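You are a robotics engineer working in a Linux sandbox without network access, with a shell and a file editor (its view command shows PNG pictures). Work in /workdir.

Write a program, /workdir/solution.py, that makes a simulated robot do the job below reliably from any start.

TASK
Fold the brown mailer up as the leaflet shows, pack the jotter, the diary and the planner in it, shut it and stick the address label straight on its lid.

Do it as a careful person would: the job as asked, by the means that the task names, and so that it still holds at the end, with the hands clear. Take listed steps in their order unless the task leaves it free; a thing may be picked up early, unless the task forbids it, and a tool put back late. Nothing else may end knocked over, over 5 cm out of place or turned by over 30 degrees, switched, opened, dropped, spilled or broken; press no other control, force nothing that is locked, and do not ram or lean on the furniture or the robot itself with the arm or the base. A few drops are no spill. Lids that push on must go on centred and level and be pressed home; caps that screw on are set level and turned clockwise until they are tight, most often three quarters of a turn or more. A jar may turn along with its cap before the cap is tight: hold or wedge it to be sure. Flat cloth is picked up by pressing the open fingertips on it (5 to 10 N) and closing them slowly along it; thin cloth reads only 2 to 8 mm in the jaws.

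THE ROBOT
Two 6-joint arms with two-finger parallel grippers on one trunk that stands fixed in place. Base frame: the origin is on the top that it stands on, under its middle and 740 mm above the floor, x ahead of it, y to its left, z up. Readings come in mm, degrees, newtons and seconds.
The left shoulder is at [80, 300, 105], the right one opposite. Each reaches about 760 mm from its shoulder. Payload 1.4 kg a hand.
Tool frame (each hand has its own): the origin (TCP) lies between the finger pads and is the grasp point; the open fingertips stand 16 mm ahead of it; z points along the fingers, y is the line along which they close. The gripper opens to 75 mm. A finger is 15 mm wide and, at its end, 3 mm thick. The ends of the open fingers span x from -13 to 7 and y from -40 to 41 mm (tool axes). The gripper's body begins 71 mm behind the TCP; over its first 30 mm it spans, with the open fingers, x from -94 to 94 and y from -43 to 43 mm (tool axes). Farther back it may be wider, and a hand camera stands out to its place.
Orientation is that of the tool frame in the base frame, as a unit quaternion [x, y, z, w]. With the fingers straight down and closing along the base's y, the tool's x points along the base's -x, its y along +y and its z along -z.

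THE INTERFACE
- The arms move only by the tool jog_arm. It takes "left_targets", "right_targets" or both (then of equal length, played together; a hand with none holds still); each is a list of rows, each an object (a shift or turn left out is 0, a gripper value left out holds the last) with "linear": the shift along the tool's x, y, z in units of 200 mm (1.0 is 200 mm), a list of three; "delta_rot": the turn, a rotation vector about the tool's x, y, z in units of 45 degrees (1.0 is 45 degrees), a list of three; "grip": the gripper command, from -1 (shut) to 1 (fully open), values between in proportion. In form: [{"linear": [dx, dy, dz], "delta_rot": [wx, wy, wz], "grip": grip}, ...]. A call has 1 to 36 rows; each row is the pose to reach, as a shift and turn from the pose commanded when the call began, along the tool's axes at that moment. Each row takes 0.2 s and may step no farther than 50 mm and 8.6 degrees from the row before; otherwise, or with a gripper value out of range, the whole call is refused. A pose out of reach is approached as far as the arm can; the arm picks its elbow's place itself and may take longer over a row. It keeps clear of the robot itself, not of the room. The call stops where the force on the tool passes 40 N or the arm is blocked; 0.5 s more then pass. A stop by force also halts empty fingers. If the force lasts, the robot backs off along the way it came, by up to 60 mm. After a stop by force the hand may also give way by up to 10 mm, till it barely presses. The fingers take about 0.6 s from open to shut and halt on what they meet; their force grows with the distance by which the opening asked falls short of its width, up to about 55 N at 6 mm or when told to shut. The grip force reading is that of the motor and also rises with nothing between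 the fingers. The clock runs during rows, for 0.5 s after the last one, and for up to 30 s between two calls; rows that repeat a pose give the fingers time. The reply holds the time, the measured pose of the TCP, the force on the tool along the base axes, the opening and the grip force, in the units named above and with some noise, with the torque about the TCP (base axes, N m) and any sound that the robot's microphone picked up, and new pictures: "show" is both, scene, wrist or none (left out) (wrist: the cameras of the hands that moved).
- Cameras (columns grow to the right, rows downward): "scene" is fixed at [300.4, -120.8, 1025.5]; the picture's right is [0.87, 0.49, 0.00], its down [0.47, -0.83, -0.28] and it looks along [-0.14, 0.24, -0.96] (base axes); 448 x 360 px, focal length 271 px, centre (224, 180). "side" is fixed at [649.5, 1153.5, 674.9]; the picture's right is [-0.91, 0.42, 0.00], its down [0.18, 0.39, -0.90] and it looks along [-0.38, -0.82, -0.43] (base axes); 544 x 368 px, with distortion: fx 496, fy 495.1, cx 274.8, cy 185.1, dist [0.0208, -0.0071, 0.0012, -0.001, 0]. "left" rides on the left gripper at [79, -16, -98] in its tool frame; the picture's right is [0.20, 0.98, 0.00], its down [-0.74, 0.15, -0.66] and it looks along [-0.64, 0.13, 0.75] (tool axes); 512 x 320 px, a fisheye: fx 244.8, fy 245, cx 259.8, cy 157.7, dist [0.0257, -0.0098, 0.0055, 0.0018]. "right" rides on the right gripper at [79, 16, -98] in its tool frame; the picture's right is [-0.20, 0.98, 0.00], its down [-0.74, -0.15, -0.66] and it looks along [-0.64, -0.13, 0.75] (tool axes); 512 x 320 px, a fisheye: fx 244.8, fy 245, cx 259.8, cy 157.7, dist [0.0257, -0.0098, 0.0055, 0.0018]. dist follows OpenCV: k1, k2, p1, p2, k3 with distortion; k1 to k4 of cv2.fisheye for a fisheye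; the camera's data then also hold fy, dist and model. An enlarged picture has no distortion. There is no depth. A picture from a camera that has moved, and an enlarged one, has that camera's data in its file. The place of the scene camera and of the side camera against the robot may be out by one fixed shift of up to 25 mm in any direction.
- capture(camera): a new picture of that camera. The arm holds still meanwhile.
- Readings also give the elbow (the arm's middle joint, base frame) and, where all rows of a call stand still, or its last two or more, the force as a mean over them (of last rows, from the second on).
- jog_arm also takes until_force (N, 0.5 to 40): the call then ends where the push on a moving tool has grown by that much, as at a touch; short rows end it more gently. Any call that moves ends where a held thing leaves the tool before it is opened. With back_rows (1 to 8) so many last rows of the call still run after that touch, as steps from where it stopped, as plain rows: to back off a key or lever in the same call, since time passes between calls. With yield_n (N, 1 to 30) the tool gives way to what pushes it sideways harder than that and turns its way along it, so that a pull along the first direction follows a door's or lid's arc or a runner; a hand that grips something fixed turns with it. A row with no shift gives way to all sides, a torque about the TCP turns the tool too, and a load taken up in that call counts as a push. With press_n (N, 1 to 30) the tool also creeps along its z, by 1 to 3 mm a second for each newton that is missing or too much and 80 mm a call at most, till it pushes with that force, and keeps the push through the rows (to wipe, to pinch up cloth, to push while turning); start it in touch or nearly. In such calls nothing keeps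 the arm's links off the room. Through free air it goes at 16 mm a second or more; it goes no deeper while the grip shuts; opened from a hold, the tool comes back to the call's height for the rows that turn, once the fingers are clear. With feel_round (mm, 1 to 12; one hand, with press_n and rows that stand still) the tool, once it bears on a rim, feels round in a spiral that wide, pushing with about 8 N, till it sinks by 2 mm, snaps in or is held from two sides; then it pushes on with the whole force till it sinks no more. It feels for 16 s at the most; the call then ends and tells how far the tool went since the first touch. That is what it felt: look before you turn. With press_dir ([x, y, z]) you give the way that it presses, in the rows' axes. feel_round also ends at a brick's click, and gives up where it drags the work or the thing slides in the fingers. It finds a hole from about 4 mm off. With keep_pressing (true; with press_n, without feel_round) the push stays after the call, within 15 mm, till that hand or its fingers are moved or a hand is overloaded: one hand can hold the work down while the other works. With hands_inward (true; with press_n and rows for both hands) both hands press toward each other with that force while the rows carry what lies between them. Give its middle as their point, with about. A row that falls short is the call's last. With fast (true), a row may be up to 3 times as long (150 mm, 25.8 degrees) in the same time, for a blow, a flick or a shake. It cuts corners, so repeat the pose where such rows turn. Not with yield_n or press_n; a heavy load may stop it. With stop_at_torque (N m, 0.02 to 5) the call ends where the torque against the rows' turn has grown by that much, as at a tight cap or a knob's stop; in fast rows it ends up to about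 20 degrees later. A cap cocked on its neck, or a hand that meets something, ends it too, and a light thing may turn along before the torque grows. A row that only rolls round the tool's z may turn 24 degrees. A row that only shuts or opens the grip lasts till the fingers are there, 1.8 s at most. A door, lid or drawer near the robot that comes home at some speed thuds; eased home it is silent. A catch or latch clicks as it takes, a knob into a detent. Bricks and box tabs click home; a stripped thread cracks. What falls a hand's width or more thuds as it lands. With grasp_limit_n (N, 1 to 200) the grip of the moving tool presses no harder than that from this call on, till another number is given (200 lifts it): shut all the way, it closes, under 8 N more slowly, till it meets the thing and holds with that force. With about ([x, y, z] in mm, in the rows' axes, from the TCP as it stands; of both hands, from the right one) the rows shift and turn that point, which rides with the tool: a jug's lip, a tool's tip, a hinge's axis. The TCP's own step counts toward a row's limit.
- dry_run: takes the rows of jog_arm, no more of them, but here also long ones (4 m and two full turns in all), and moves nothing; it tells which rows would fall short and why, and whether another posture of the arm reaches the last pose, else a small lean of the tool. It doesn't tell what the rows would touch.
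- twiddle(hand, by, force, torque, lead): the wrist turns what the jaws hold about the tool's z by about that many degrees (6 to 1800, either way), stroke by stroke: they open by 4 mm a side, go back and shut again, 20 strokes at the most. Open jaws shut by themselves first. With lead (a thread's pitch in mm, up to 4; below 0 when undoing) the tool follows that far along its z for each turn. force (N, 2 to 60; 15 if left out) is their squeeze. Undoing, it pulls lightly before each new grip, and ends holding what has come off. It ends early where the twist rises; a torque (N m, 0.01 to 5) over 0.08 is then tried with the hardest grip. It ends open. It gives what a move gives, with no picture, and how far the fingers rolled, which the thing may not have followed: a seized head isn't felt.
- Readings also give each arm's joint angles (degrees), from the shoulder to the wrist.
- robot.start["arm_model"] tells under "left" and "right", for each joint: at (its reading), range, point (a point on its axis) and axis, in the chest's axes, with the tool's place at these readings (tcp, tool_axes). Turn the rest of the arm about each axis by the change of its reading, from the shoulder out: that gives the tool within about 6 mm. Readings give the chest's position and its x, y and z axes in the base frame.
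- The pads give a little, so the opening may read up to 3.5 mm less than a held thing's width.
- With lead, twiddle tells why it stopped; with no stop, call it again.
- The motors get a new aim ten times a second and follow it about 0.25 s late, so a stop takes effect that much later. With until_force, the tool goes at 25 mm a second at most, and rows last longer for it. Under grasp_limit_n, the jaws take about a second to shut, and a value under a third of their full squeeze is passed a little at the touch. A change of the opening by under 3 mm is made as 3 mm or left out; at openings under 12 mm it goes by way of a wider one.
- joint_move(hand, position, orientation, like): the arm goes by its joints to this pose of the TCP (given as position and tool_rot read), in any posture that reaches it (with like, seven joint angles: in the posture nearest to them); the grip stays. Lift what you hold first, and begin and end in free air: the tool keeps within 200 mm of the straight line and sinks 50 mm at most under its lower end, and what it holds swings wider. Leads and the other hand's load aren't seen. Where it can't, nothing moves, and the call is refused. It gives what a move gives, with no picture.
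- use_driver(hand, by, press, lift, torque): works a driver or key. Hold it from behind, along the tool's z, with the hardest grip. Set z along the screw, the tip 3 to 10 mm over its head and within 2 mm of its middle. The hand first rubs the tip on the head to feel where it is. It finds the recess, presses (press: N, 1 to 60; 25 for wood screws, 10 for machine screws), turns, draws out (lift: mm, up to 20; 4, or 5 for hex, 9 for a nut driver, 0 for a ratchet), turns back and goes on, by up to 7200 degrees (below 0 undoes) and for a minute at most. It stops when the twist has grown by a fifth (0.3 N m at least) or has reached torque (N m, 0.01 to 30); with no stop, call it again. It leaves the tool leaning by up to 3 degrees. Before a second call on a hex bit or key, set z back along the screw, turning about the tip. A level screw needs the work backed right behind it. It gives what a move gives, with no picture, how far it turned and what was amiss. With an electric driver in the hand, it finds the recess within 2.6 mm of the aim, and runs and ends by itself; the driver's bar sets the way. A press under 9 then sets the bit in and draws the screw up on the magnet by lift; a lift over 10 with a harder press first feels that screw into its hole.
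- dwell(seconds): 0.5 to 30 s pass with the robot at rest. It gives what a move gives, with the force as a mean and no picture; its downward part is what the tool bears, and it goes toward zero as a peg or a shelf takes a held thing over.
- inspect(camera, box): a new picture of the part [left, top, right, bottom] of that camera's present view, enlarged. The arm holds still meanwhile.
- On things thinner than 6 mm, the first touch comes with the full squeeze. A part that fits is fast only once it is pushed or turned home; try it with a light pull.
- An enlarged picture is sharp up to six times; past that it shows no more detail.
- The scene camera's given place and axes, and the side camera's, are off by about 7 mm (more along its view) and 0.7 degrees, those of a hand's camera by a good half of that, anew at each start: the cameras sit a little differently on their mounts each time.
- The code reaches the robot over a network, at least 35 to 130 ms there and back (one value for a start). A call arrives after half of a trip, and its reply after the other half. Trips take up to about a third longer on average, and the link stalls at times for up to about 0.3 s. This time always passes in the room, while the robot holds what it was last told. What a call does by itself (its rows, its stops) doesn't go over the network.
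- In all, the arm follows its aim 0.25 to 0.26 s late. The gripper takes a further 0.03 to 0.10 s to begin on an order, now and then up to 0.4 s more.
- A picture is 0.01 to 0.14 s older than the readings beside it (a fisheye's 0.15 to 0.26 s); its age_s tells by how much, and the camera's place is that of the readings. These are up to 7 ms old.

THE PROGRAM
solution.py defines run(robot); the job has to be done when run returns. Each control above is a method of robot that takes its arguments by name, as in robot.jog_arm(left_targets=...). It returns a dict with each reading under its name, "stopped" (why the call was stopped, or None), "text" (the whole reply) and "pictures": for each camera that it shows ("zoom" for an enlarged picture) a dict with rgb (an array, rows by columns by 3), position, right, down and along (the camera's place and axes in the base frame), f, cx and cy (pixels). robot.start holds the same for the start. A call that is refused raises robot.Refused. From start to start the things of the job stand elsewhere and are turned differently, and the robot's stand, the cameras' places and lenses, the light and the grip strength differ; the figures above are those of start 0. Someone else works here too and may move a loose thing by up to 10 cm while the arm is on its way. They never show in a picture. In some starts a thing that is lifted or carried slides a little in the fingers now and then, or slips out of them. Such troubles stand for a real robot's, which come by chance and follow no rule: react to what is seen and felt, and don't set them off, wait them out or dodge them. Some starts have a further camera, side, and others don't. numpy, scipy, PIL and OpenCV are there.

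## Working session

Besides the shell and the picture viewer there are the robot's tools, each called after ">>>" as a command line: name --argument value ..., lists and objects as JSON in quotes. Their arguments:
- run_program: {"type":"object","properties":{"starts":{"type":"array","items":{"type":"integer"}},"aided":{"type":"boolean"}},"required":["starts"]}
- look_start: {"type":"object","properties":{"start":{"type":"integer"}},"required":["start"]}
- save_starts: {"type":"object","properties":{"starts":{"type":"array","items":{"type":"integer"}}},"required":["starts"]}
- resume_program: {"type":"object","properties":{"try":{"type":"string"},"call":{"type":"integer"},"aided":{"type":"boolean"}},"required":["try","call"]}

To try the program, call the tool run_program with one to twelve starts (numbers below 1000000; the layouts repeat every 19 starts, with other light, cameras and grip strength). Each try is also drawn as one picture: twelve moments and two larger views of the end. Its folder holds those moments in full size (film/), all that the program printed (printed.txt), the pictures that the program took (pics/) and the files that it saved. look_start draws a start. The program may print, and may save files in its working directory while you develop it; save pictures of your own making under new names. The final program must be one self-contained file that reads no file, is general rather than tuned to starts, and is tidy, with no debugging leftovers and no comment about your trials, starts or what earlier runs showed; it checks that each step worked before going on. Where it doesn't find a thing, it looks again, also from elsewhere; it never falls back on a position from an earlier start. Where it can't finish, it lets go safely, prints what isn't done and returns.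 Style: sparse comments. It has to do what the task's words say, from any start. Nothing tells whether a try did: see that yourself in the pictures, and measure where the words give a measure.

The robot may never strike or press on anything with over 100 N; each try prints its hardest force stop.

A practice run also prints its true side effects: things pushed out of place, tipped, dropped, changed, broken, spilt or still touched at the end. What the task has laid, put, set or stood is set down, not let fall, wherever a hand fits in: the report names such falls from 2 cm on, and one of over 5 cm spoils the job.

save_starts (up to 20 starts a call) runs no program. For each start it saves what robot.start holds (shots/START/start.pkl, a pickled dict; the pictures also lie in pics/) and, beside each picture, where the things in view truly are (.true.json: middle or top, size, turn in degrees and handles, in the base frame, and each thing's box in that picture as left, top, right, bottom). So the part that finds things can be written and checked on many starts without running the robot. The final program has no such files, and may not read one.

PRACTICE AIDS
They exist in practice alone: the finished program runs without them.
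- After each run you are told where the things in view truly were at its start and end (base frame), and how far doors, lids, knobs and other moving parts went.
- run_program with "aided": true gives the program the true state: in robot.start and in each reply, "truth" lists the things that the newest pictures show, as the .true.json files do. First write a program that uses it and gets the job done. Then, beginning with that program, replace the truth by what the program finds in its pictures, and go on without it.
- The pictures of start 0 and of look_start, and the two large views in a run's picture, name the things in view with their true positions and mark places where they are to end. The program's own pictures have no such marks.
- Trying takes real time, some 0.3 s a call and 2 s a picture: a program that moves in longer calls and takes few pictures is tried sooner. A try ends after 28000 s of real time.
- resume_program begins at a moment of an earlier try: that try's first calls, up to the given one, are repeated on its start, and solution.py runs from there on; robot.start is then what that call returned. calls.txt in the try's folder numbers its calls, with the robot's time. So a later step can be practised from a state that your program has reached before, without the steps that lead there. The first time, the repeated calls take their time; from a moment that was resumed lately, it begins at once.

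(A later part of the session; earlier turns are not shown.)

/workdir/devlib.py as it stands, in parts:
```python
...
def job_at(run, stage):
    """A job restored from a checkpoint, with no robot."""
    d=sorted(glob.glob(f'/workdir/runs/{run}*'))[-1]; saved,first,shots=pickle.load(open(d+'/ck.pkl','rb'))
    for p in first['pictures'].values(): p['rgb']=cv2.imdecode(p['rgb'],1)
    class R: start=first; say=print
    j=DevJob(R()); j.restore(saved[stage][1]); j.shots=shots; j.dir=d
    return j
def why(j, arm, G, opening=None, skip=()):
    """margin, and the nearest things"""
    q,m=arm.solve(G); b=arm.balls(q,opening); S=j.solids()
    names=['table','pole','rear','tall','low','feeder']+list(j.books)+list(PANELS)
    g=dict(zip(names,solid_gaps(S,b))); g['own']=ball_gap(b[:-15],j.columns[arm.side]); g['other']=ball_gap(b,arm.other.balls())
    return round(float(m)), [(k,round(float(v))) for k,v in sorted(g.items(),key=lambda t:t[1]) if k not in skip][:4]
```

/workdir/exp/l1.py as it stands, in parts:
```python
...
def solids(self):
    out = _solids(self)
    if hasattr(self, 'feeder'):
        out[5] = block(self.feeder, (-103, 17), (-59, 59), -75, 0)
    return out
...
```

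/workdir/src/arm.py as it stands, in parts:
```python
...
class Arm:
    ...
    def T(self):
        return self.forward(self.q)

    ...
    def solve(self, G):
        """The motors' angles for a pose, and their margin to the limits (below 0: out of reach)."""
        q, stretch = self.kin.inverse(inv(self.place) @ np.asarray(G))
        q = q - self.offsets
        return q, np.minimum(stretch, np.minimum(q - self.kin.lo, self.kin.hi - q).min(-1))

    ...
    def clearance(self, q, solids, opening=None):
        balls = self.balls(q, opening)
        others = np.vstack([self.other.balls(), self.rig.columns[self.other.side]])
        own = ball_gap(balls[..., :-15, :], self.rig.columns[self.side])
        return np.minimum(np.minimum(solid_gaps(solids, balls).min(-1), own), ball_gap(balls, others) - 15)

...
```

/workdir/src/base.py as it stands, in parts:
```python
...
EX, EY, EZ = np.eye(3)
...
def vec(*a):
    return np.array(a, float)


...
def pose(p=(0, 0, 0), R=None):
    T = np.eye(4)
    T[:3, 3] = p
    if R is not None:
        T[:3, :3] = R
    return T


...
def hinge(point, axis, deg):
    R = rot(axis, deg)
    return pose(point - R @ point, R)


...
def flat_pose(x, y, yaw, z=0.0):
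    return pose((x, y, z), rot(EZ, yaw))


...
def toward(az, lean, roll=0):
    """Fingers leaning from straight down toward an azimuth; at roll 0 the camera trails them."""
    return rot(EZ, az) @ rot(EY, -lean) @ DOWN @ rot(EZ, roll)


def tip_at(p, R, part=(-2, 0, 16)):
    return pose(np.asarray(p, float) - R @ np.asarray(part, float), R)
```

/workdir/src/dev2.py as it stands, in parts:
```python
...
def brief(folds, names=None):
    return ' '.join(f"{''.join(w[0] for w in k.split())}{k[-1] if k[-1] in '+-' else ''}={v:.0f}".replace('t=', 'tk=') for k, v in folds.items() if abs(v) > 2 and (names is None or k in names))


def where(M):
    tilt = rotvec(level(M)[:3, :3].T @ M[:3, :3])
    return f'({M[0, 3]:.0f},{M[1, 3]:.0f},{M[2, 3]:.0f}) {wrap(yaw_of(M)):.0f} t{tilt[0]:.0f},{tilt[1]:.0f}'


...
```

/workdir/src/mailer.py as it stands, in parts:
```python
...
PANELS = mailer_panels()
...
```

```bash
cd /workdir && cat src/job.py
```

```text
SIGN = {1: '+', -1: '-'}


def panel(M, name, **folds):
    return panel_poses(M, folds)[name]


def level(M):
    return flat_pose(*M[:2, 3], yaw_of(M))


class Job(Rig):
    def __init__(self, robot):
        super().__init__(robot)
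        self.M, self.folds, self.edge, self.books, self.held = None, {}, None, {}, None

    jaws, borne = 60, 0

    def solids(self):
        I, edge = np.eye(4), self.edge or 420
        out = [block(I, (-400, edge), (-900, 900), -40, 0), post((0, 0), 45, 1500), block(I, (-400, -70), (-900, 900), 0, 400),
               block(I, (70, edge - 150), (-900, -400), 0, 210), block(I, (-400, edge), (-900, -170), 0, 35),
               block(I, (-400, edge), (390, 900), 0, 80)]
        out += [block(T, (-27, 27), (-43, 43), 0, 16) for T in self.books.values()]
        if self.M is not None:
            out += [prism(T, PANELS[name][3], 0, CARD) for name, T in panel_poses(self.M, self.folds).items()]
        return out

    def rest(self, arm):
        G = pose((470, 540, 190), toward(30, 35)) if arm is self.left else pose((500, -270, 190), toward(4, 35))
        if gap(arm.T, G)[0] > 25:
            arm.travel(G)

    def wait(self, seconds):
        self.call('dwell', seconds=seconds)

    def survey(self):
        """Finds the blank, then learns from it how far the arms and cameras are out."""
        eyes = self.eyes
        self.rest(self.left)
        self.find_blank()
        view = eyes.scene(apply(self.M, [(x, y, 0) for x in (-297, 124) for y in (-236, 236)]), 10)
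        M = self.M
        scene = refine(view, lambda u: (nudged(view.T, u * SCENE_ERRORS), M, {}), np.zeros(6), (12, 8, 4, 3))[1]
        sights, u = [], np.zeros(43)
        for arm in self.arms:
            for G in eyes.viewpoints(arm, M, 8):
                try:
                    arm.travel(G)
                except Trouble:
                    continue
                seen = eyes.hand(arm)

                def state(v):
                    return nudged(seen.T, v * (15, 15, 15, 4, 4, 4)), M, {}

                edges = refine(seen, state, align(seen, state, 6))[1]
                if edges.good > max(70, 0.7 * edges.expected):
                    sights.append(edges)
            self.rest(arm)
        u, self.M = eyes.adjust(M, scene, sights, u)
        for arm in self.arms:
            arm.goal = arm.T
        for e in sights:
            e.view.T = eyes.camera(e.view.arm, e.view.q)
        self.edge = eyes.table_edge([e.view for e in sights])
        self.note('calibration', len(sights), u[:34].reshape(2, -1) * ARM_ERRORS, self.edge)

    def find_blank(self):
        view = self.eyes.scene()
        best = None
        for yaw in (-25, 0, 25):
            def state(u):
                return view.T, flat_pose(*(vec(230, 170, yaw) + u * (80, 80, 20))), {}
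            u, edges = refine(view, state, align(view, state, 3, (10, 4)), (6, 4))
            if best is None or edges.good > best[0]:
                best = edges.good, state(u)[1]
        self.M = best[1]

    def book_grasp(self, arm, T):
        """The better of the two ways to take a book across its width."""
        grasps = [T @ pose((0, 0, 19), toward(az, 0)) for az in (90, -90)]
        return max(grasps, key=lambda G: arm.solve(G)[1] - abs(arm.solve(G)[0][5]) / 10)

    def carry_path(self, arm, G, end, height, approach):
        """A level way over the table that keeps its distance; the last stretch comes along the approach, unturned."""
        turn = (arm.solve(end)[0] - arm.solve(G)[0]) @ (arm.kin.sign[0], 0, 0, 0, 0, arm.kin.sign[2])
        first, last, solids, ways = G[:2, 3], end[:2, 3] - approach, self.solids(), []
        for via in [(first + last) / 2] + [vec(x, y) for x in (190, 240, 290) for y in (-330, -250, -170, -90)]:
            legs = np.linalg.norm(via - first), np.linalg.norm(last - via)
            path = [arm.eased(pose((*p, height + 19), rot(EZ, turn * t) @ G[:3, :3]))
                    for p, t in ((first, 0), (via, legs[0] / (sum(legs) + 1)), (last, 1), (end[:2, 3], 1))]
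            q, margin = arm.solve(stepped(path[:3], 25, 12))
            room = np.minimum(arm.clearance(q, solids, BOOK[0]), 25)
            ways.append((min(margin.min(), 3) * 50 + room.min() * 20 + room.mean() * 10 - sum(legs), path))
        return max(ways, key=lambda way: way[0])[1]

    def carry_book(self, arm, name, target, height, approach=(0, 0)):
        """False if the book was missed or lost on the way."""
        G = self.book_grasp(arm, self.books[name])
        hold = inv(self.books.pop(name)) @ G
        end = max((target @ flat_pose(0, 0, a) @ hold for a in (0, 180)), key=lambda P: arm.solve(P)[1] - abs(arm.solve(P)[0][5]) / 10)
        arm.travel(arm.eased(shift(G, (0, 0, 55))), 75)
        done = arm.line(G) and abs(arm.grip(0) - BOOK[0]) < 5
        if done:
            arm.load = np.array([(x, y, 11, 12) for x in (-32, 0, 32) for y in (-17, 17)], float)
            done = arm.line(*self.carry_path(arm, G, end, height, approach), hold=1) and arm.opening > 45
            if done:
                arm.settle()
                done = arm.line(end, step=10)
            arm.load = arm.load[:0]
        arm.grip(60)
        arm.line(arm.eased(shift(arm.goal, (0, 0, max(0, height + 19 - arm.goal[2, 3])))))
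        if done:
            self.books[name] = target
        return done

    def clear_table(self):
        self.find_books()
        spots = [flat_pose(self.edge - 55, y, 90) for y in (-480, -395, -310)]
        for name, T in list(self.books.items()):
            if apply(T, [(x, y, 0) for x in (-27, 27) for y in (-43, 43)])[:, 1].max() > -190:
                self.carry_book(self.right, name, spots.pop(0), 45)
        self.rest(self.right)

    def stroke(self, arm, path, width, force):
        """Moves the fingertips along the table, pressing."""
        arm.travel(arm.eased(shift(path[0], (0, 0, 30))), width)
        arm.line(path[0], step=10)
        arm.follow([path[0]] * 5 + stepped(path, 8, 3), hold=2, press_n=force)
        arm.told = arm.shown
        arm.line(arm.eased(shift(arm.T, (0, 0, 35))))

    def slide_blank(self):
        """Turns the flat blank by its edge and draws it forward until the front wall juts over the table's edge."""
        for _ in range(16):
            self.look()
            M, turn = self.M, wrap(-22 - yaw_of(self.M))
            side = -np.sign(turn)
            if abs(turn) > 5:
                way = vec(self.edge - 25 - apply(M, (68, -205, 0))[0], 150 - M[1, 3], 0)
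            else:
                way = vec(self.edge + 34, 37, 0) - apply(M, (124, -72, 0))
            if abs(turn) > 5 and -15 < way[0] < 60 and abs(way[1]) < 80:
                path, turn = [pose(apply(M, (side * 68, -205, 17)), toward(60, 0))], np.clip(turn, -24, 24)
                for t in np.linspace(0, 1, 8):
                    path.append(shift(path[-1], -side * (16 + abs(turn) / 0.18) / 8 * rot(EZ, t * turn) @ M[:3, 0]))
                self.rest(self.left)
                self.stroke(self.right, path, 0, 2)
                self.rest(self.right)
            elif abs(way[0]) > 5 or abs(way[1]) > 20:
                way[1] *= abs(way[1]) > 12
                far = np.linalg.norm(way)
                G = pose(apply(M, (-15, 0, CARD + 17)), toward(0, 0, 90))
                self.stroke(self.left, [G, shift(G, way / far * (min(1.15 * far, 120) + min(19, 10 + far)))], 75, 11)
            else:
                return self.rest(self.left)
        raise Trouble('the blank does not follow the fingers')

    def raise_front(self):
        arm, M = self.right, self.M
        hold = pose((112, -72, CARD / 2), aim(rot(EZ, 133) @ EX, y=EZ))

        def at(a):
            return shift(panel(M, 'front', front=a) @ hold, (0, 0, min(4, a / 15)))

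        arm.travel(at(25) @ pose((0, 0, -45)), 75)
        arm.line(at(25), step=10)
        if arm.grip(0) < 1:
            raise Trouble('the front wall is not between the fingers')
        arm.follow([at(a) for a in range(30, 121, 5)], hold=15)
        arm.follow([at(a) for a in range(115, 69, -5)])
        arm.grip(50)
        arm.withdraw()
        self.folds['front'] = 63
        self.rest(arm)

    def take_front(self, y, lean, angle):
        """The left hand takes the front wall from above; self.held is its pose on that wall."""
        arm, M = self.left, level(self.M)
        self.held = pose((104, y, CARD / 2), aim(rot(EZ, 180 + np.sign(y) * lean) @ EX, x=np.sign(y) * EY))
        G = panel(M, 'front', front=angle) @ self.held
        slack = (panel(M, 'front', **self.folds) @ self.held - G)[:3, 3] * (1, 1, 0)
        G = shift(G, slack)
        arm.travel(arm.eased(G @ pose((0, 0, -55))), self.jaws)
        arm.line(G, step=10)
        if arm.grip(0) < 1:
            raise Trouble('the front wall is not between the fingers')
        self.M, self.folds['front'], self.borne = shift(M, slack), angle, 0

    def holder_pose(self, M, angle=None):
        return panel(M, 'front', front=self.folds['front'] if angle is None else angle) @ self.held

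    def move_box(self, *goals, lift=2):
        path, hand = stepped([self.M, *goals], 10, 4), inv(self.M) @ shift(self.left.goal, (0, 0, self.borne))
        self.left.follow([shift(M @ hand, (0, 0, lift)) for M in path] + [path[-1] @ hand], hold=1)
        self.M, self.borne = goals[-1], 0

    def let_go(self):
        self.left.grip(self.jaws - 8)
        self.left.withdraw(55)
        self.held = None

    def set_front(self):
        self.look('front')
        self.take_front(45, 12, 80)
        self.move_box(flat_pose(352, 138, 0))
        self.left.follow([shift(self.holder_pose(self.M, a), (0, 0, 2)) for a in range(85, 156, 5)])
        self.wait(25)
        self.left.follow([self.holder_pose(self.M, a) for a in range(150, 89, -5)])
        self.folds['front'] = 90

    def raise_back(self):
        arm, M = self.right, self.M
        self.move_box(M @ hinge(vec(0, 236, 0), -EX, 20), lift=0)
        self.M, self.folds['front'] = self.M @ hinge(vec(59, 0, 0), EY, -6), 84
        self.look('front', tilted=True)
        hold = pose((-103, -133, CARD / 2), aim(rot(EZ, 67) @ EX, x=EX))
        G = panel(self.M, 'back ear-', **self.folds) @ hold
        arm.travel(G @ pose((0, 0, -40)), 55)
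        arm.line(G, step=10)
        if arm.grip(0) < 1:
            raise Trouble('the back ear is not between the fingers')
        self.let_go()
        self.left.travel(pose((220, 720, 230), toward(70, 35)))

        def box(t, pitch):
            return M @ flat_pose(-72 * t, -6 - 12 * t, -12 * t) @ hinge(vec(59, 0, 0), EY, pitch)

        def at(a, t, pitch):
            return panel(box(t, pitch), 'back ear-', **{'back': a, 'back ear-': min(0, 0.7 * (122 - a))}) @ hold

        arm.line(at(0, 0, 34), step=8, turn=4)
        arm.follow([at(a, min(1, a / 70), np.interp(a, (0, 90), (34, 23))) for a in range(5, 163, 4)], hold=1)
        self.M, self.folds['back'] = box(1, 23), 152
        self.look('back', tilted=True)
        self.wait(30)
        arm.follow([at(a, 1, np.interp(a, (90, 120), (6, 23))) for a in range(155, 89, -5)], hold=1)
        arm.grip(40)
        arm.withdraw()
        self.M, self.folds['back'] = box(1, 0), 85
        self.rest(arm)

    def hold_for(self, s):
        self.look('front', 'back', 'lid')
        self.rest(self.right)
        self.take_front(-s * 70, 15, 86)
        if s < 0:
            self.move_box(flat_pose(275, 145, 5))
        else:
            tip = hinge(vec(0, -100, 0), EX, 4)
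            self.move_box(self.M @ tip, flat_pose(290, 110, -100) @ tip, flat_pose(305, 110, -150) @ tip,
                          flat_pose(275, 160, 168) @ tip, flat_pose(275, 160, 168))
        self.bear_down()

    def bear_down(self):
        self.left.settle()
        self.left.line(shift(self.left.goal, (0, 0, self.borne - 2)))
        self.borne = 2

    def regrip(self, angle):
        """The wall turns a little between the pads whenever they bear the box."""
        self.left.grip(30)
        self.look('front')
        self.M, self.folds['front'], self.borne = level(self.M), angle, 0
        self.left.line(self.holder_pose(self.M))
        self.left.settle()
        self.left.grip(0)
        self.bear_down()

    def fold_ear(self, s, end):
        arm, name = self.right, f'{end} ear{SIGN[s]}'
        self.look('back', 'lid')
        x, first, last = (-99, vec(80, 60, 70), vec(135, 50, 20)) if end == 'back' else (95, vec(95, 45, 0), vec(62, 50, -12))
        wall = self.folds[end]

        def at(a):
            az, lean, roll = first + (last - first) * max(a, 0) / 165
            folds = {name: a, end: np.interp(a, (90, 160), (wall, min(wall, 68) if end == 'back' and s < 0 else wall - 2))}
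            p = apply(panel(self.M, name, **folds), (x, s * 136, -4))
            return tip_at(p, self.M[:3, :3] @ toward(-s * az, lean, -s * roll))

        arm.travel(at(-30) @ pose((0, 0, -50)), 0)
        arm.line(at(-30), step=10)
        arm.follow([at(a) for a in range(-22, 169, 10)])
        self.look(name)
        self.wait(20)
        arm.follow([at(a) for a in range(155, 49, -15)])
        arm.withdraw(70)
        self.folds[name] = 90
        self.look(name)

    def right_back(self, s):
        """Folding its ear has pushed the back wall outward: a push on the wing sets it upright again."""
        arm = self.right

        def at(a, off):
            p = apply(panel(self.M, 'back', back=a), (-190, s * 122, -off))
            return tip_at(p, self.M[:3, :3] @ (toward(70, 50, 45) if s < 0 else toward(-90, 62, 45)))

        self.move_box(flat_pose(275, 145, 5) if s < 0 else flat_pose(275, 150, 170))
        self.look('back', 'lid')
        start = at(self.folds['back'] - 8, 9)
        arm.travel(start @ pose((0, 0, -45)), 0)
        arm.line(start, at(80, 3), at(97, 3), step=10, hold=3)
        self.look('back', 'lid')
        arm.line(at(76, 9), at(76, 9) @ pose((0, 0, -45)))
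        self.folds['back'] = 86
        self.look('back', 'lid')
        if s < 0:
            self.rest(arm)
            self.move_box(flat_pose(265, 155, -30))
        self.regrip(90)

    def raise_flap(self, s):
        """The left hand tips the box so that the right fingers get under the side flap and lift it."""
        arm, M = self.right, flat_pose(275, 145, 5) if s < 0 else flat_pose(275, 160, 182)

        def at(u, z, lean):
            return M @ tip_at((0, s * (98 + u), z), rot(EX, -s * lean) @ aim(-EZ, x=s * EX))

        self.move_box(M, M @ hinge(vec(0, -s * (236 if s < 0 else 100), 0), s * EX, 11 if s < 0 else 14))
        self.look(tilted=True)
        arm.travel(at(170, 60, 58), 0)
        arm.line(at(165, 36, 58), at(100, 34, 58), step=10)
        self.move_box(M, lift=0)
        arc = [at(105 * math.cos(a), 105 * math.sin(a), 60 - 6 * a) for a in np.radians(range(23, 96, 6))]
        arm.follow(arc, hold=15)
        arm.follow(arc[:1:-2] + [at(125, 80, 58)])
        self.folds['outer' + SIGN[s]] = 50
        self.look('outer' + SIGN[s])

    def roll_side(self, s):
        self.look('outer' + SIGN[s])
        arm, M, tag = self.right, level(self.M), SIGN[s]

        def at(u, z, lean, width):
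            R = rot(EX, -s * lean) @ rot(EY, 30) @ aim(-EZ, x=EX)
            return M @ tip_at((6, s * (98 + u), z), R, (-2, -s * np.sign(R[1, 1]) * width / 2, 16))

        def rolled(phi):
            c, n = math.cos(math.radians(phi)), math.sin(math.radians(phi))
            inner = vec(-6.5 * phi / 180, 66.8) + 42 * vec(-n, c) + 1.5 * vec(c, n)
            span = inner - vec(1.5, np.interp(phi, (45, 90, 135, 180), (45, 42, 33, 24.8)))
            width = float(np.linalg.norm(span))
            return at(*inner, min(58, heading(span * (-1, 1))), width), width

        arc = [at(105 * math.cos(a), 105 * math.sin(a), 58 - 5 * a, 0) for a in np.radians(range(35, 96, 6))]
        arm.travel(arc[0], 0)
        arm.follow(arc, hold=1)
        self.folds['outer' + tag] = 88
        self.look('outer' + tag)
        widths = [10, 20, 30, 40, 50, 58, 58]
        arm.follow([at(-9, 104, 50 + w / 8, w) for w in widths], widths)
        arm.follow(*map(list, zip(*(rolled(phi) for phi in range(20, 181, 5)))), hold=2)
        self.look('outer' + tag)
        arm.grip(0, hold=3)
        self.folds.update({'outer' + tag: 90, 'top' + tag: 90, 'inner' + tag: 90, 'front': 88, 'back': 88})
        arm.grip(40)
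        arm.withdraw(70)
        self.let_go()
        self.look('back', 'lid')

    def set_for_packing(self):
        self.rest(self.right)
        self.jaws = 29
        self.look('front', 'back', 'lid')
        self.take_front(-70, 15, 88)
        self.move_box(flat_pose(275, 80, -155))
        self.let_go()
        self.rest(self.left)

    def pack(self, name, layer):
        for _ in range(4):
            self.rest(self.right)
            self.look('back', 'lid')
            self.find_books()
            M = level(self.M)
            if self.carry_book(self.right, name, M @ flat_pose(3, 0, 0, CARD + 16 * layer + 1), 85, -55 * M[:2, 0]):
                return
        raise Trouble(f'the {name} is not packed')

    def fold_tuck(self):
        arm = self.right
        self.rest(arm)
        self.look('front', 'back', 'lid')
        self.take_front(-70, 15, 88)
        self.move_box(flat_pose(275, 150, 152))
        self.bear_down()
        self.look('back', 'lid')

        def at(a, lid):
            K = crease_frame(self.M, {**self.folds, 'lid': lid}, 'tuck')
            return K @ pose(R=rot(EZ, a)) @ pose((38, 0, 73), rot(EY, -85) @ aim(-EX, y=EY))

        lid = self.folds['lid']
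        arm.travel(at(0, lid) @ pose((0, 0, -45)), 50)
        arm.line(at(0, lid), step=10)
        if arm.grip(0) < 1:
            raise Trouble('the tuck is not between the fingers')
        arm.follow([at(a, np.interp(a, (60, 130), (lid, -24))) for a in range(5, 136, 5)])
        self.look('tuck')
        self.wait(15)
        arm.follow([at(a, np.interp(a, (80, 130), (6, -24))) for a in range(130, 79, -5)])
        arm.grip(30)
        arm.withdraw(50)
        self.folds.update(tuck=76, lid=0)

    def squeeze(self, name, start, radius, station, tilt, flip, most):
        """One finger brings the panel round, the other backs the lid, until the two lie flat on each other."""
        arm = self.right
        self.look('back', 'lid', name)
        K = crease_frame(self.M, self.folds, name)

        def at(a):
            r = np.interp(a, (60, 170), radius)
            tip = rot(EZ, a) @ vec(r, -1.5, 0)
            span = tip + vec(np.interp(a, (45, 90, 135, 180), (22, 25, 32, r)), 1.5, 0)
            width, lean = min(float(np.linalg.norm(span)), 68), min(most, 90 - heading(span))
            R = rot(EZ, -lean) @ rot(EY, tilt) @ aim(-EX, y=flip * EY)
            return K @ tip_at(tip + station * EZ, R, (-2, flip * width / 2, 16)), width

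        def sweep(angles, **how):
            arm.follow(*map(list, zip(*map(at, angles))), **how)

        G, width = at(start)
        arm.travel(G @ pose((0, 0, -45)), width)
        arm.line(G, step=10)
        sweep(range(start, 66, 5), hold=1) if start < 30 else None
        self.look(name)
        sweep(range(max(start, 65), 176, 5), hold=2)
        arm.grip(0)
        self.look(name)
        self.wait(25)
        sweep(range(170, 69, -10), hold=1)
        arm.withdraw(60)
        self.folds[name] = 104
        self.look('back', 'lid', name)

    def fold_wing(self, s):
        self.rest(self.right)
        if s > 0:
            self.let_go()
            self.look('front', 'back', 'lid')
            self.take_front(1, 0, 88)
            self.move_box(flat_pose(280, 140, 135))
        else:
            self.move_box(flat_pose(290, 130, 75), flat_pose(275, 145, 10))
        self.bear_down()
        self.squeeze('wing' + SIGN[s], -22, (47, 32), -s * 180, 5 if s > 0 else -9, s, 42 if s > 0 else 56)

    def set_for_closing(self):
        self.rest(self.right)
        self.move_box(flat_pose(292, 150, 25))
        self.let_go()

    def shut(self):
        """One finger swings the lid down while the other keeps the tuck bent in."""
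        arm = self.left
        self.look('back', 'lid', 'tuck')
        rest = self.folds['lid']

        def at(lid, tuck=114, width=None):
            K = crease_frame(self.M, {**self.folds, 'lid': lid}, 'tuck')
            lean = np.interp(lid, (5, 68, 78, 96), (30, 41, 66, 100)) + 0.42 * (114 - tuck)
            tip, out = vec(0.25 * (114 - tuck) - 36, -1.5, 0), rot(EZ, tuck) @ -EY
            width = width or (1.5 - out @ tip) / (out @ rot(EZ, -lean) @ EY)
            tip -= np.interp(tuck, (66, 85), (0, 6)) * np.interp(lid, (50, 70), (1, 0.3)) * rot(EZ, -25) @ EX
            return K @ tip_at(tip, rot(EZ, -lean) @ rot(EY, -33) @ aim(-EX, y=EY), (-2, -width / 2, 16)), width

        def play(steps, **how):
            arm.follow(*map(list, zip(*steps)), **how)

        G, width = at(rest - 3, 64, 75)
        arm.travel(G @ pose((0, 0, -40)), width)
        arm.line(G, step=10)
        self.look('lid')
        play([at(rest + (a - 66) / 5, a) for a in range(66, 115, 3)], hold=1)
        self.look('lid')
        play(map(at, range(12, 69, 3)))
        self.look('lid')
        play(map(at, range(68, 79, 2)))
        self.look('lid')
        play([at(a, width=46) for a in range(80, 97, 2)], hold=3)
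        self.look('lid')
        self.wait(20)
        arm.line(shift(arm.goal, (0, 0, 15)), step=3)
        self.look('lid')
        arm.line(shift(arm.goal, (0, 0, 50)), step=8)
        self.look('lid')
        self.wait(10)
        self.look('lid')

    def steps(self):
        yield self.survey,
        yield self.clear_table,
        yield self.slide_blank,
        yield self.raise_front,
        yield self.set_front,
        yield self.raise_back,
        for s in (-1, 1):
            yield self.hold_for, s
            yield self.fold_ear, s, 'back'
            yield self.fold_ear, s, 'front'
            yield self.raise_flap, s
            yield self.right_back, s
            yield self.roll_side, s
        yield self.set_for_packing,
        for layer, name in enumerate(('jotter', 'diary', 'planner')):
            yield self.pack, name, layer
        yield self.fold_tuck,
        yield self.fold_wing, 1
        yield self.fold_wing, -1
        yield self.set_for_closing,
        yield self.shut,
```

```bash
cd /workdir && cat src/camera.py src/fit.py exp/l1.py devlib.py lg.sh
```

```text
def log_colour(rgb):
    """Red over green, green over blue, and brightness, all as logarithms."""
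    f = np.log(cv2.GaussianBlur(np.asarray(rgb, np.float32), (0, 0), 0.8) + 8)
    return np.dstack([f[..., 0] - f[..., 1], f[..., 1] - f[..., 2], f[..., 1]])


def colour_cast(rgb):
    tints = log_colour(rgb)[..., :2].reshape(-1, 2)
    grey = np.zeros(2)
    for reach in (0.16, 0.1, 0.06):
        grey = np.median(tints[np.linalg.norm(tints - grey, axis=1) < reach], 0)
    return grey


class View:
    """A picture with its camera. T takes camera axes (right, down, along) to the base frame."""

    def __init__(self, pic, grey=(0, 0)):
        self.rgb = np.asarray(pic['rgb'])
        axes = np.column_stack([pic['right'], pic['down'], pic['along']])
        self.T = self.given = pose(pic['position'], Rot.from_matrix(axes).as_matrix())
        self.f = vec(pic['f'], pic.get('fy', pic['f']))
        self.c = vec(pic['cx'], pic['cy']) - 0.5
        self.model, self.dist = pic.get('model'), pic.get('dist')
        colour = log_colour(self.rgb)
        self.tint, self.light = colour[..., :2] - np.float32(grey), np.ascontiguousarray(colour[..., 2])
        self.brown = self.tint @ np.float32(BROWN / (BROWN @ BROWN))
        astray = np.abs(self.tint @ np.float32(unit(BROWN[::-1] * (1, -1))))
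        self.card = np.clip(np.minimum((self.brown - 0.35) / 0.35, (0.11 - astray) / 0.04), 0, 1)
        self.clear = (self.rgb.max(2) > 14).astype(np.float32)

    def project(self, P, T=None):
        p = apply(inv(self.T if T is None else T), P)
        x, y, z = p[..., 0], p[..., 1], p[..., 2]
        if self.model == 'fisheye':
            r = np.hypot(x, y) + 1e-9
            a = np.minimum(np.arctan2(r, z), 1.6)
            k = a * (1 + sum(d * a ** (2 * i + 2) for i, d in enumerate(self.dist))) / r
            u, v = k * x, k * y
        else:
            u, v = x / np.maximum(z, 1), y / np.maximum(z, 1)
        return np.stack([u, v], -1) * self.f + self.c

    def sample(self, image, uv):
        uv = np.clip(uv, -1e4, 1e4).astype(np.float32)
        flat = uv.reshape(-1, uv.shape[-2], 2)
        return cv2.remap(image, flat[..., 0], flat[..., 1], cv2.INTER_LINEAR).reshape(uv.shape[:-1] + image.shape[2:])

    def hide(self, balls):
        """Marks what lies behind the balls as not seen."""
        turn = np.linspace(0, 2 * math.pi, 12, endpoint=False)[:, None]
        for *centre, r in balls:
            ray = centre - self.T[:3, 3]
            if ray @ self.T[:3, 2] > r:
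                a = unit(np.cross(ray, self.T[:3, 0]))
                ring = centre + r * (np.cos(turn) * a + np.sin(turn) * np.cross(unit(ray), a))
                cv2.fillConvexPoly(self.clear, np.clip(self.project(ring), -5e3, 5e3).round().astype(np.int32), 0)
def silhouette(view, C, M, folds, shrink):
    """The mailer as the camera at C would see it, in a picture made so many times smaller."""
    h, w = view.card.shape
    image = np.zeros((h, w), np.uint8)
    for name, T in panel_poses(M, folds).items():
        uv = np.clip(view.project(apply(T, CORNERS[name]), C), -2e3, 2e3)
        cv2.fillPoly(image, [np.round(uv * 16).astype(np.int32)], 255, cv2.LINE_AA, 4)
    return reduced(image, shrink).astype(np.float32) / 255


def reduced(image, shrink):
    return cv2.resize(image, None, fx=1 / shrink, fy=1 / shrink, interpolation=cv2.INTER_AREA)


def align(view, state, n, blurs=(20, 10, 4)):
    """Lays the silhouette on the brown in the picture. state(u) gives camera, mailer and folds for n unit errors."""
    u = np.zeros(n)
    for blur in blurs:
        shrink = max(2, blur // 2)
        card, clear = reduced(view.card, shrink), reduced(view.clear, shrink)

        def errors(u):
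            image = (silhouette(view, *state(u), shrink) - card) * clear
            return np.r_[cv2.GaussianBlur(image, (0, 0), blur / shrink).ravel() * shrink / 8, 0.5 * u]

        u = descend(errors, u, 8, 0.05 + blur / 100)
    return u


def descend(errors, u, rounds, step):
    e = errors(u)
    for _ in range(rounds):
        J = np.column_stack([(errors(u + d) - e) / step for d in step * np.eye(len(u))])
        move = -np.linalg.solve(J.T @ J, J.T @ e)
        trials = [(errors(u + k * move), k) for k in (0.5, 1, 2)]
        better, k = min(trials, key=lambda t: t[0] @ t[0])
        if better @ better >= e @ e:
            break
        u, e = u + k * move, better
        if np.abs(k * move).max() < 0.02:
            break
    return u


def overlap(view, C, M, folds):
    """How much of the mailer's silhouette is in sight, and how much of that is brown."""
    model = silhouette(view, C, M, folds, 2)
    seen = model * reduced(view.clear, 2)
    return seen.sum() / (model.sum() + 1), (seen * reduced(view.card, 2)).sum() / (seen.sum() + 1)


def first_card(poses, eye, P):
    """How far beyond each point the ray from the eye first meets card: below 0 in front of it, inf for none."""
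    rays = P - eye
    length = np.linalg.norm(rays, axis=1)
    nearest = np.full(len(P), np.inf)
    for name, T in poses.items():
        e, d = apply(inv(T), eye), rays @ T[:3, :3]
        t = (CARD / 2 - e[2]) / np.where(np.abs(d[:, 2]) < 1e-6, 1e-6, d[:, 2])
        hit = inside(PANELS[name][3], e + t[:, None] * d) & (t > 0)
        nearest = np.where(hit, np.minimum(nearest, (t - 1) * length), nearest)
    return nearest


class Edges:
    """The mailer's outline against what is not card, as expected in a view and as found there."""

    def __init__(self, view, C, M, folds, reach):
        self.view, eye, poses = view, C[:3, 3], panel_poses(M, folds)
        local, owner, P, N, along = [], [], [], [], []
        for i, (name, T) in enumerate(poses.items()):
            points, normals, _ = RIMS[name]
            e = apply(inv(T), eye)
            points = points + np.outer((((e - points) * normals).sum(1) > 0) != (e[2] > CARD / 2), CARD * EZ)
            local.append(points)
            owner += [i] * len(points)
            P.append(apply(T, points))
            N.append(normals @ T[:3, :3].T)
            along.append(np.cross(normals, EZ) @ T[:3, :3].T)
        local, owner, P, N, along = np.vstack(local), np.array(owner), np.vstack(P), np.vstack(N), np.vstack(along)
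        out = np.cross(along, P - eye)
        out *= (np.sign((out * N).sum(1)) / np.linalg.norm(out, axis=1))[:, None]
        keep = np.isinf(first_card(poses, eye, P + 2.5 * out)) & np.isinf(first_card(poses, eye, P + 6 * out))
        keep &= np.isfinite(first_card(poses, eye, P - 5 * out))
        uv = view.project(P, C)
        n = view.project(P + along, C) - uv
        n = n[:, ::-1] * (1, -1) / (np.linalg.norm(n, axis=1)[:, None] + 1e-9)
        scale = ((view.project(P + out, C) - uv) * n).sum(1)
        n *= np.sign(scale)[:, None]
        keep &= view.sample(view.clear, uv[:, None] + np.array([-4, 0, 4])[:, None] * n[:, None]).min(1) > 0.9
        self.expected, t = int(keep.sum()), np.arange(-reach - 2, reach + 2.1, 0.5)
        line = uv[:, None] + t[:, None] * n[:, None]
        brown = np.clip(view.sample(view.brown, line), -0.2, 1.3)
        drop, t = (brown[:, :-8] - brown[:, 8:]) * (view.sample(view.clear, line[:, 4:-4]) > 0.9), t[4:-4]
        at = (drop * (1 - 0.3 * (t / reach) ** 2)).argmax(1)
        peak = drop[np.arange(len(at)), at]
        weight = np.maximum(drop - 0.6 * peak[:, None], 0) * (np.abs(t - t[at, None]) < 3) + 1e-9
        keep &= peak > 0.35
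        self.found = (uv + ((weight * t).sum(1) / weight.sum(1))[:, None] * n)[keep]
        self.local, self.owner, self.normals, self.scale = local[keep], owner[keep], n[keep], np.abs(scale[keep])

    def errors(self, C, poses):
        """In pixels."""
        T = np.array(list(poses.values()))[self.owner]
        P = np.einsum('nij,nj->ni', T[:, :3, :3], self.local) + T[:, :3, 3]
        return ((self.view.project(P, C) - self.found) * self.normals).sum(1)


def tamed(e, scale):
    return np.sign(e) * scale * np.sqrt(np.log1p((e / scale) ** 2))


def refine(view, state, u, reaches=(8, 4, 3)):
    for reach in reaches:
        edges = Edges(view, *state(u), reach)

        def errors(u):
            C, M, folds = state(u)
            return np.r_[tamed(edges.errors(C, panel_poses(M, folds)), reach / 4) / 2, u]

        u = descend(errors, u, 5, 0.002)
    C, M, folds = state(u)
    edges.good = int((np.abs(edges.errors(C, panel_poses(M, folds))) < 1.3).sum())
    return u, edges


def nudged(T, u):
    return pose(T[:3, 3] + u[:3], from_rotvec(u[3:]) @ T[:3, :3])
def peek(self):
    self.eyes.scene()
    t = self.thing('address label')
    self.L = L = self.gauge @ flat_pose(*t['centre'][:2], t['yaw'] - 90, 75)
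    self.feeder = L
    arm = self.left
    def see(tag, hand=True):
        self.eyes.scene(apply(arm.T, [(-70, -70, -30), (70, 70, 70)]), 5)
        t = self.thing('address label')
        if hand:
            self.eyes.hand(arm)
        self.note(tag, t and {k: t[k] for k in ('centre', 'yaw', 'tilt', 'size', 'foot_top_z')})
    G = L @ tip_at((33, -18, 0), toward(82, 76, 90), (-2, 0, 10))
    arm.travel(G @ pose((0, 0, -35)), 24)
    see('before')
    arm.line(G, step=8)
    arm.settle()
    see('at')
    arm.grip(0)
    see('shut')
    arm.line(shift(G, (0, 0, 20)), step=3)
    see('up20')
    arm.line(shift(G, (20, 0, 70)), step=5)
    see('up70')
def solids(self):
    out = _solids(self)
    if hasattr(self, 'feeder'):
        out[5] = block(self.feeder, (-103, 17), (-59, 59), -75, 0)
    return out
_steps, _solids = Job.steps, Job.solids
def steps(self):
    yield from list(_steps(self))[:27]
    yield self.peek,
Job.peek, Job.steps, Job.solids = peek, steps, solids
import json,pickle,glob,sys,os
from PIL import Image
for _f in ("base","kin","model","solids","mailer","camera","fit","arm","eyes","job","dev","dev2"): exec(open(f'/workdir/src/{_f}.py').read())
def load(f):
    f=f[:-4] if f.endswith('.png') else f
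    c=json.load(open(f+'.json')); c['rgb']=np.array(Image.open(f+'.png').convert('RGB')); return View(c)
def save(im,f='v/a.png'): Image.fromarray(im).save(f)
def tile(ims,cols):
    h=max(i.shape[0] for i in ims); w=max(i.shape[1] for i in ims)
    out=np.zeros((h*((len(ims)+cols-1)//cols),w*cols,3),'u1')
    for k,i in enumerate(ims): out[k//cols*h:k//cols*h+i.shape[0],k%cols*w:k%cols*w+i.shape[1]]=i if i.ndim==3 else i[...,None]
    return out
def truth0(i):
    T={}
    for f in glob.glob(f'/workdir/shots/{i}/pics/*.true.json'):
        for t in json.load(open(f))['things']: T.setdefault(t['name'],t)
    return T
def true_M(i):
    T=truth0(i); c=np.array(T['brown mailer']['centre'][:2]); return pose((*c,0),rot(EZ,T['brown mailer']['yaw']-90))
np.set_printoptions(precision=1,suppress=True,linewidth=200)
def overlay(v,C,M,folds,edges=None,k=1):
    im=(v.rgb*(0.6+0.4*v.clear[...,None])).astype('u1'); im=cv2.resize(im,None,fx=k,fy=k,interpolation=cv2.INTER_CUBIC)
    for n,T in panel_poses(M,folds).items():
        cv2.polylines(im,[np.round(((np.clip(v.project(apply(T,CORNERS[n]),C),-2e3,2e3)+.5)*k-.5)*16).astype('i4')],True,(0,255,255),1,cv2.LINE_AA,4)
    if edges is not None:
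        for a,b in (edges.found+.5)*k: cv2.circle(im,(int(a),int(b)),1,(255,0,0),-1)
    return im
def job_at(run, stage):
    """A job restored from a checkpoint, with no robot."""
    d=sorted(glob.glob(f'/workdir/runs/{run}*'))[-1]; saved,first,shots=pickle.load(open(d+'/ck.pkl','rb'))
    for p in first['pictures'].values(): p['rgb']=cv2.imdecode(p['rgb'],1)
    class R: start=first; say=print
    j=DevJob(R()); j.restore(saved[stage][1]); j.shots=shots; j.dir=d
    return j
def why(j, arm, G, opening=None, skip=()):
    """margin, and the nearest things"""
    q,m=arm.solve(G); b=arm.balls(q,opening); S=j.solids()
    names=['table','pole','rear','tall','low','feeder']+list(j.books)+list(PANELS)
    g=dict(zip(names,solid_gaps(S,b))); g['own']=ball_gap(b[:-15],j.columns[arm.side]); g['other']=ball_gap(b,arm.other.balls())
    return round(float(m)), [(k,round(float(v))) for k,v in sorted(g.items(),key=lambda t:t[1]) if k not in skip][:4]
#!/bin/bash
cd /workdir; for d in $(ls -d runs/${1:-$(ls runs | sort -V | tail -1 | cut -c1-3)}*); do echo $d; grep -v '^\[[0-9]*\] [lr] ' $d/log.txt | sed -E 's/look [0-9]+ was.* is /look /; s/[fb]e\+=-[0-9]+ //g; s/(fe|be|o)[+-]=(89|90) ?//g; s/i[+-]=(9[5-9]|10[0-3]) ?//g; s/t[+-]=(7[6-9]|8[0-4]) ?//g' | cut -c1-${W:-230}; done
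```

```bash
cd /workdir && cat > /tmp/s1.py <<'E'
from devlib import *
j=job_at('054',27)
j.folds.update(lid=91,back=89)
arm=j.left
print(where(j.M), brief(j.folds), j.right.T[:3,3])
j.books={}
for c in [(266,114),(280,150),(280,200),(250,60),(280,80),(300,250)]:
  for psi in (80,110,140):
    row=''
    for az in range(-60,21,5):
        j.M=flat_pose(*c,az+180-psi)
        Lt=j.M@flat_pose(0,0,180,68)
        S=j.solids()[:6]
        best=None
        for g in (25,30,35,40):
            G=[Lt@tip_at((33,-18,h),toward(psi,90-g,90),(-2,0,10)) for h in (7,50)]
            q,m=arm.solve(G); cl=arm.clearance(q,S,10).min()
            if m.min()>3 and cl>8 and best is None: best=g
        row+=f'{best or ".":>4}'
    print(c,psi,row)
print(' '*14+''.join(f'{a:4}' for a in range(-60,21,5)))
E
python3 - < /tmp/s1.py
```

```text
(292,146,0) 24 t-0,0 i+=96 fe+=90 t+=83 o+=90 fe-=90 i-=102 t-=77 f=88 b=89 o-=89 be-=90 be+=90 w+=103 w-=103 l=91 tk=88 [ 499.9 -270.1  190.2]
(266, 114) 80    .   .  30  30  25  25  25  25  25  25  25  25  25  25  25  25  25
(266, 114) 110    .   .   .  30  30  25  25  25  25  25  25  25  30  30  30  25  25
(266, 114) 140    .   .   .   .  30  30  25  25  25  25  25  25  30  30  35  35  30
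(280, 150) 80    .   .   .   .  30  30  25  25  25  25  25  25  25  25  25  25  25
(280, 150) 110    .   .   .   .   .  30  25  25  25  25  25  25  25  25  25  25  25
(280, 150) 140    .   .   .   .   .   .  30  25  25  25  25  25  25  25  25  25  25
(280, 200) 80    .   .   .   .   .   .   .  30  25  25  25  25  25  25  25  25  25
(280, 200) 110    .   .   .   .   .   .   .  30  25  25  25  25  25  25  25  25  25
(280, 200) 140    .   .   .   .   .   .   .   .  30  25  25  35  40  40  40  35  25
(250, 60) 80   30  25  25  25  25  25  25  35  40   .   .   .  40  35  30  25  25
(250, 60) 110   30  30  25  25  25  25  25  25   .   .   .   .   .   .   .  40  35
(250, 60) 140    .  30  30  25  25  25  25  25  25   .   .   .   .   .   .   .  40
(280, 80) 80   40  30  25  25  25  25  25  25  25  25  25  25  25  25  25  25  25
(280, 80) 110    .   .  30  25  25  25  25  25  25  25  25  25  30  30  25  25  25
(280, 80) 140    .   .   .  30  25  25  25  25  25  25  25  25  30  30  30  25  25
(300, 250) 80    .   .   .   .   .   .   .   .   .   .   .   .  25  25  25  25  25
(300, 250) 110    .   .   .   .   .   .   .   .   .   .   .   .  25  25  25  25  25
(300, 250) 140    .   .   .   .   .   .   .   .   .   .   .   .  25  25  35  35  35
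               -60 -55 -50 -45 -40 -35 -30 -25 -20 -15 -10  -5   0   5  10  15  20
```

```bash
cd /workdir && cat > /tmp/s1.py <<'E'
from devlib import *
j=job_at('054',27)
j.folds.update(lid=91,back=89)
arm=j.left
print(arm.kin.lo,arm.kin.hi)
j.books={}
for c,psi,az in [((266,114),80,-30),((266,114),80,0),((266,114),80,20),((292,146),80,-76),((292,146),80,-20),((292,146),80,20)]:
    j.M=flat_pose(*c,az+180-psi)
    Lt=j.M@flat_pose(0,0,180,68)
    for g in (25,35):
        G=Lt@tip_at((33,-18,7),toward(psi,90-g,90),(-2,0,10))
        q,m=arm.solve(G)
        print(c,psi,az,g,q,why(j,arm,G,10),G[:3,3],G[:3,2])
E
python3 - < /tmp/s1.py
```

```text
[-148.  -88.    2.  -88.    2. -118.] [173. 118. 175.  88. 178. 118.]
(266, 114) 80 -30 25 [ 84.  -27.7 164.4  -8.5 133.1 -53.2] (11, [('lid', -6), ('top+', -3), ('outer+', -2), ('back', -2)]) [231.   95.4  79.2] [ 0.8 -0.5 -0.4]
(266, 114) 80 -30 35 [ 79.8 -28.5 155.7   9.5 124.5 -49.5] (19, [('lid', -6), ('back', 8), ('top+', 11), ('outer+', 12)]) [231.7  95.   80.7] [ 0.7 -0.4 -0.6]
(266, 114) 80 0 25 [ 82.6   3.6 134.2  26.8 149.3 -10.4] (29, [('lid', -6), ('top+', -3), ('outer+', -2), ('back', -2)]) [244.9  80.4  79.2] [ 0.9 -0.  -0.4]
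(266, 114) 80 0 35 [ 79.2   0.7 130.3  33.7 138.9 -12.1] (39, [('lid', -6), ('back', 8), ('top+', 11), ('outer+', 12)]) [245.8  80.4  80.7] [ 0.8 -0.  -0.6]
(266, 114) 80 20 25 [ 77.2  22.7 110.   61.7 149.1  22.4] (26, [('lid', -6), ('top+', -3), ('outer+', -2), ('back', -2)]) [257.7  75.2  79.2] [ 0.9  0.3 -0.4]
(266, 114) 80 20 35 [ 74.4  17.3 110.2  58.1 139.8  13.5] (30, [('lid', -6), ('back', 8), ('top+', 11), ('outer+', 12)]) [258.5  75.5  80.7] [ 0.8  0.3 -0.6]
(292, 146) 80 -76 25 [   0.9  -44.1  165.6   28.1   25.1 -141.7] (-24, [('rear', -72), ('lid', -6), ('top+', -3), ('outer+', -2)]) [254.3 158.3  79.2] [ 0.2 -0.9 -0.4]
(292, 146) 80 -76 35 [   8.1  -44.5  159.3   35.7   36.8 -138.8] (-21, [('rear', -72), ('lid', -6), ('back', 8), ('top+', 11)]) [254.5 157.5  80.7] [ 0.2 -0.8 -0.6]
(292, 146) 80 -20 25 [ 75.4 -25.7 163.3  -8.3 134.2 -51.9] (12, [('lid', -6), ('top+', -3), ('outer+', -2), ('back', -2)]) [260.7 121.6  79.2] [ 0.9 -0.3 -0.4]
(292, 146) 80 -20 35 [ 71.2 -26.7 154.8   9.7 125.4 -48.2] (20, [('lid', -6), ('back', 8), ('top+', 11), ('outer+', 12)]) [261.5 121.3  80.7] [ 0.8 -0.3 -0.6]
(292, 146) 80 20 25 [ 71.   14.9 120.3  46.8 150.1   8.6] (28, [('lid', -6), ('top+', -3), ('outer+', -2), ('back', -2)]) [283.7 107.2  79.2] [ 0.9  0.3 -0.4]
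(292, 146) 80 20 35 [ 67.9  10.6 118.8  47.4 140.1   2.5] (38, [('lid', -6), ('back', 8), ('top+', 11), ('outer+', 12)]) [284.5 107.5  80.7] [ 0.8  0.3 -0.6]
```

```bash
cd /workdir && cat > /tmp/s1.py <<'E'
from devlib import *
j=job_at('054',27)
j.folds.update(lid=91,back=89)
arm=j.left
j.books={}
M0=j.M
for psi in (80,110,140):
  for az in range(-50,21,10):
    yaw=az+180-psi
    j.M=M0@hinge(vec(0,-45,0),EZ,yaw-24)
    Lt=j.M@flat_pose(0,0,180,68)
    out=[]
    for back in (0,40):
        G=Lt@tip_at((33,-18,7),toward(psi,90-30,90),(-2,0,10))@pose((0,0,-back))
        q,m=arm.solve(G)
        out.append(why(j,arm,G,10,skip=list(PANELS))); 
    print(psi,az,yaw,j.M[:2,3],out[0][0],out[0][1][:2],out[1][0],out[1][1][:2], q)
E
python3 - < /tmp/s1.py
```

```text
80 -50 50 [275.6 134.2] 4 [('rear', -17), ('own', 24)] 7 [('rear', -9), ('feeder', 5)] [ 65.  -80.7 166.3  34.3  98.7 -76.6]
80 -40 60 [271.1 127.8] 7 [('rear', 44), ('own', 48)] 11 [('own', 36), ('feeder', 36)] [ 85.6 -60.9 164.   25.6 123.7 -57. ]
80 -30 70 [267.7 120.7] 14 [('table', 62), ('own', 72)] 17 [('own', 42), ('feeder', 64)] [ 91.8 -39.8 157.6  22.2 135.1 -41. ]
80 -20 80 [265.6 113.2] 23 [('pole', 43), ('table', 62)] 27 [('pole', 42), ('own', 42)] [ 92.7 -22.3 147.9  26.4 141.  -26. ]
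80 -10 90 [264.9 105.4] 34 [('pole', 22), ('table', 62)] 34 [('pole', 2), ('own', 57)] [ 91.3  -7.7 136.1  36.  144.1 -11.3]
80 0 100 [265.5  97.6] 34 [('pole', 18), ('table', 62)] 33 [('pole', -14), ('table', 82)] [ 88.7   5.1 123.1  48.5 145.1   2.9]
80 10 110 [267.5  90. ] 33 [('pole', 28), ('table', 62)] 26 [('pole', -6), ('table', 82)] [ 85.5  16.7 109.2  62.2 144.6  16. ]
80 20 120 [270.7  82.8] 26 [('pole', 39), ('table', 62)] 12 [('pole', 16), ('table', 82)] [ 81.9  27.5  94.5  76.  143.   27.6]
110 -50 20 [294.8 147.4] 4 [('rear', -90), ('own', 12)] 2 [('rear', -120), ('feeder', -1)] [ 29.9 -86.3 165.6  41.5  68.6 -94.8]
110 -40 30 [287.7 144.2] 4 [('rear', -9), ('own', 23)] 10 [('feeder', 10), ('own', 13)] [ 73.7 -77.8 165.4  36.3 114.4 -65.6]
110 -30 40 [281.2 139.7] 9 [('own', 49), ('rear', 51)] 14 [('own', 35), ('feeder', 45)] [ 89.9 -54.5 161.2  31.5 133.9 -43.2]
110 -20 50 [275.6 134.2] 16 [('own', 47), ('table', 62)] 22 [('own', 19), ('pole', 68)] [ 94.  -32.8 152.8  33.7 141.6 -23.9]
110 -10 60 [271.1 127.8] 27 [('pole', 39), ('own', 45)] 33 [('own', 24), ('pole', 32)] [ 93.9 -15.2 141.6  42.1 144.6  -6.5]
110 0 70 [267.7 120.7] 33 [('pole', 18), ('own', 58)] 33 [('pole', -13), ('own', 47)] [ 91.9  -0.7 129.1  53.6 145.    9.1]
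110 10 80 [265.6 113.2] 33 [('pole', 13), ('table', 62)] 22 [('pole', -23), ('own', 81)] [ 89.   11.8 115.8  66.1 143.9  22.5]
110 20 90 [264.9 105.4] 23 [('pole', 24), ('table', 62)] 10 [('pole', -5), ('table', 82)] [ 85.6  22.9 101.9  78.4 141.7  33.8]
140 -50 -10 [318.  149.3] 5 [('rear', -108), ('own', 27)] 6 [('rear', -139), ('own', 18)] [   4.1  -71.6  164.7   35.9   47.5 -112.1]
140 -40 0 [310.2 150. ] 4 [('rear', -78), ('own', 21)] 5 [('rear', -93), ('feeder', 4)] [ 40.2 -83.1 166.3  35.9  86.  -84.3]
140 -30 10 [302.4 149.4] 5 [('rear', -7), ('own', 32)] 10 [('own', 22), ('feeder', 25)] [ 73.6 -70.1 164.7  33.2 122.2 -58.6]
140 -20 20 [294.8 147.4] 11 [('rear', 47), ('own', 52)] 16 [('own', 24), ('feeder', 54)] [ 86.9 -47.2 158.7  33.7 138.2 -34.4]
140 -10 30 [287.7 144.2] 20 [('own', 34), ('table', 62)] 26 [('own', 9), ('pole', 69)] [ 90.9 -26.4 148.8  41.3 143.9 -12.1]
140 0 40 [281.2 139.7] 31 [('own', 32), ('pole', 40)] 33 [('own', 18), ('pole', 25)] [ 91.   -9.5 137.   52.9 145.1   7.3]
140 10 50 [275.6 134.2] 33 [('pole', 27), ('own', 48)] 23 [('pole', -14), ('own', 46)] [ 89.3   4.4 124.5  65.2 143.8  23. ]
140 20 60 [271.1 127.8] 25 [('pole', 20), ('table', 62)] 11 [('pole', -10), ('table', 82)] [ 86.6  16.  111.6  76.9 141.2  35.4]
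```

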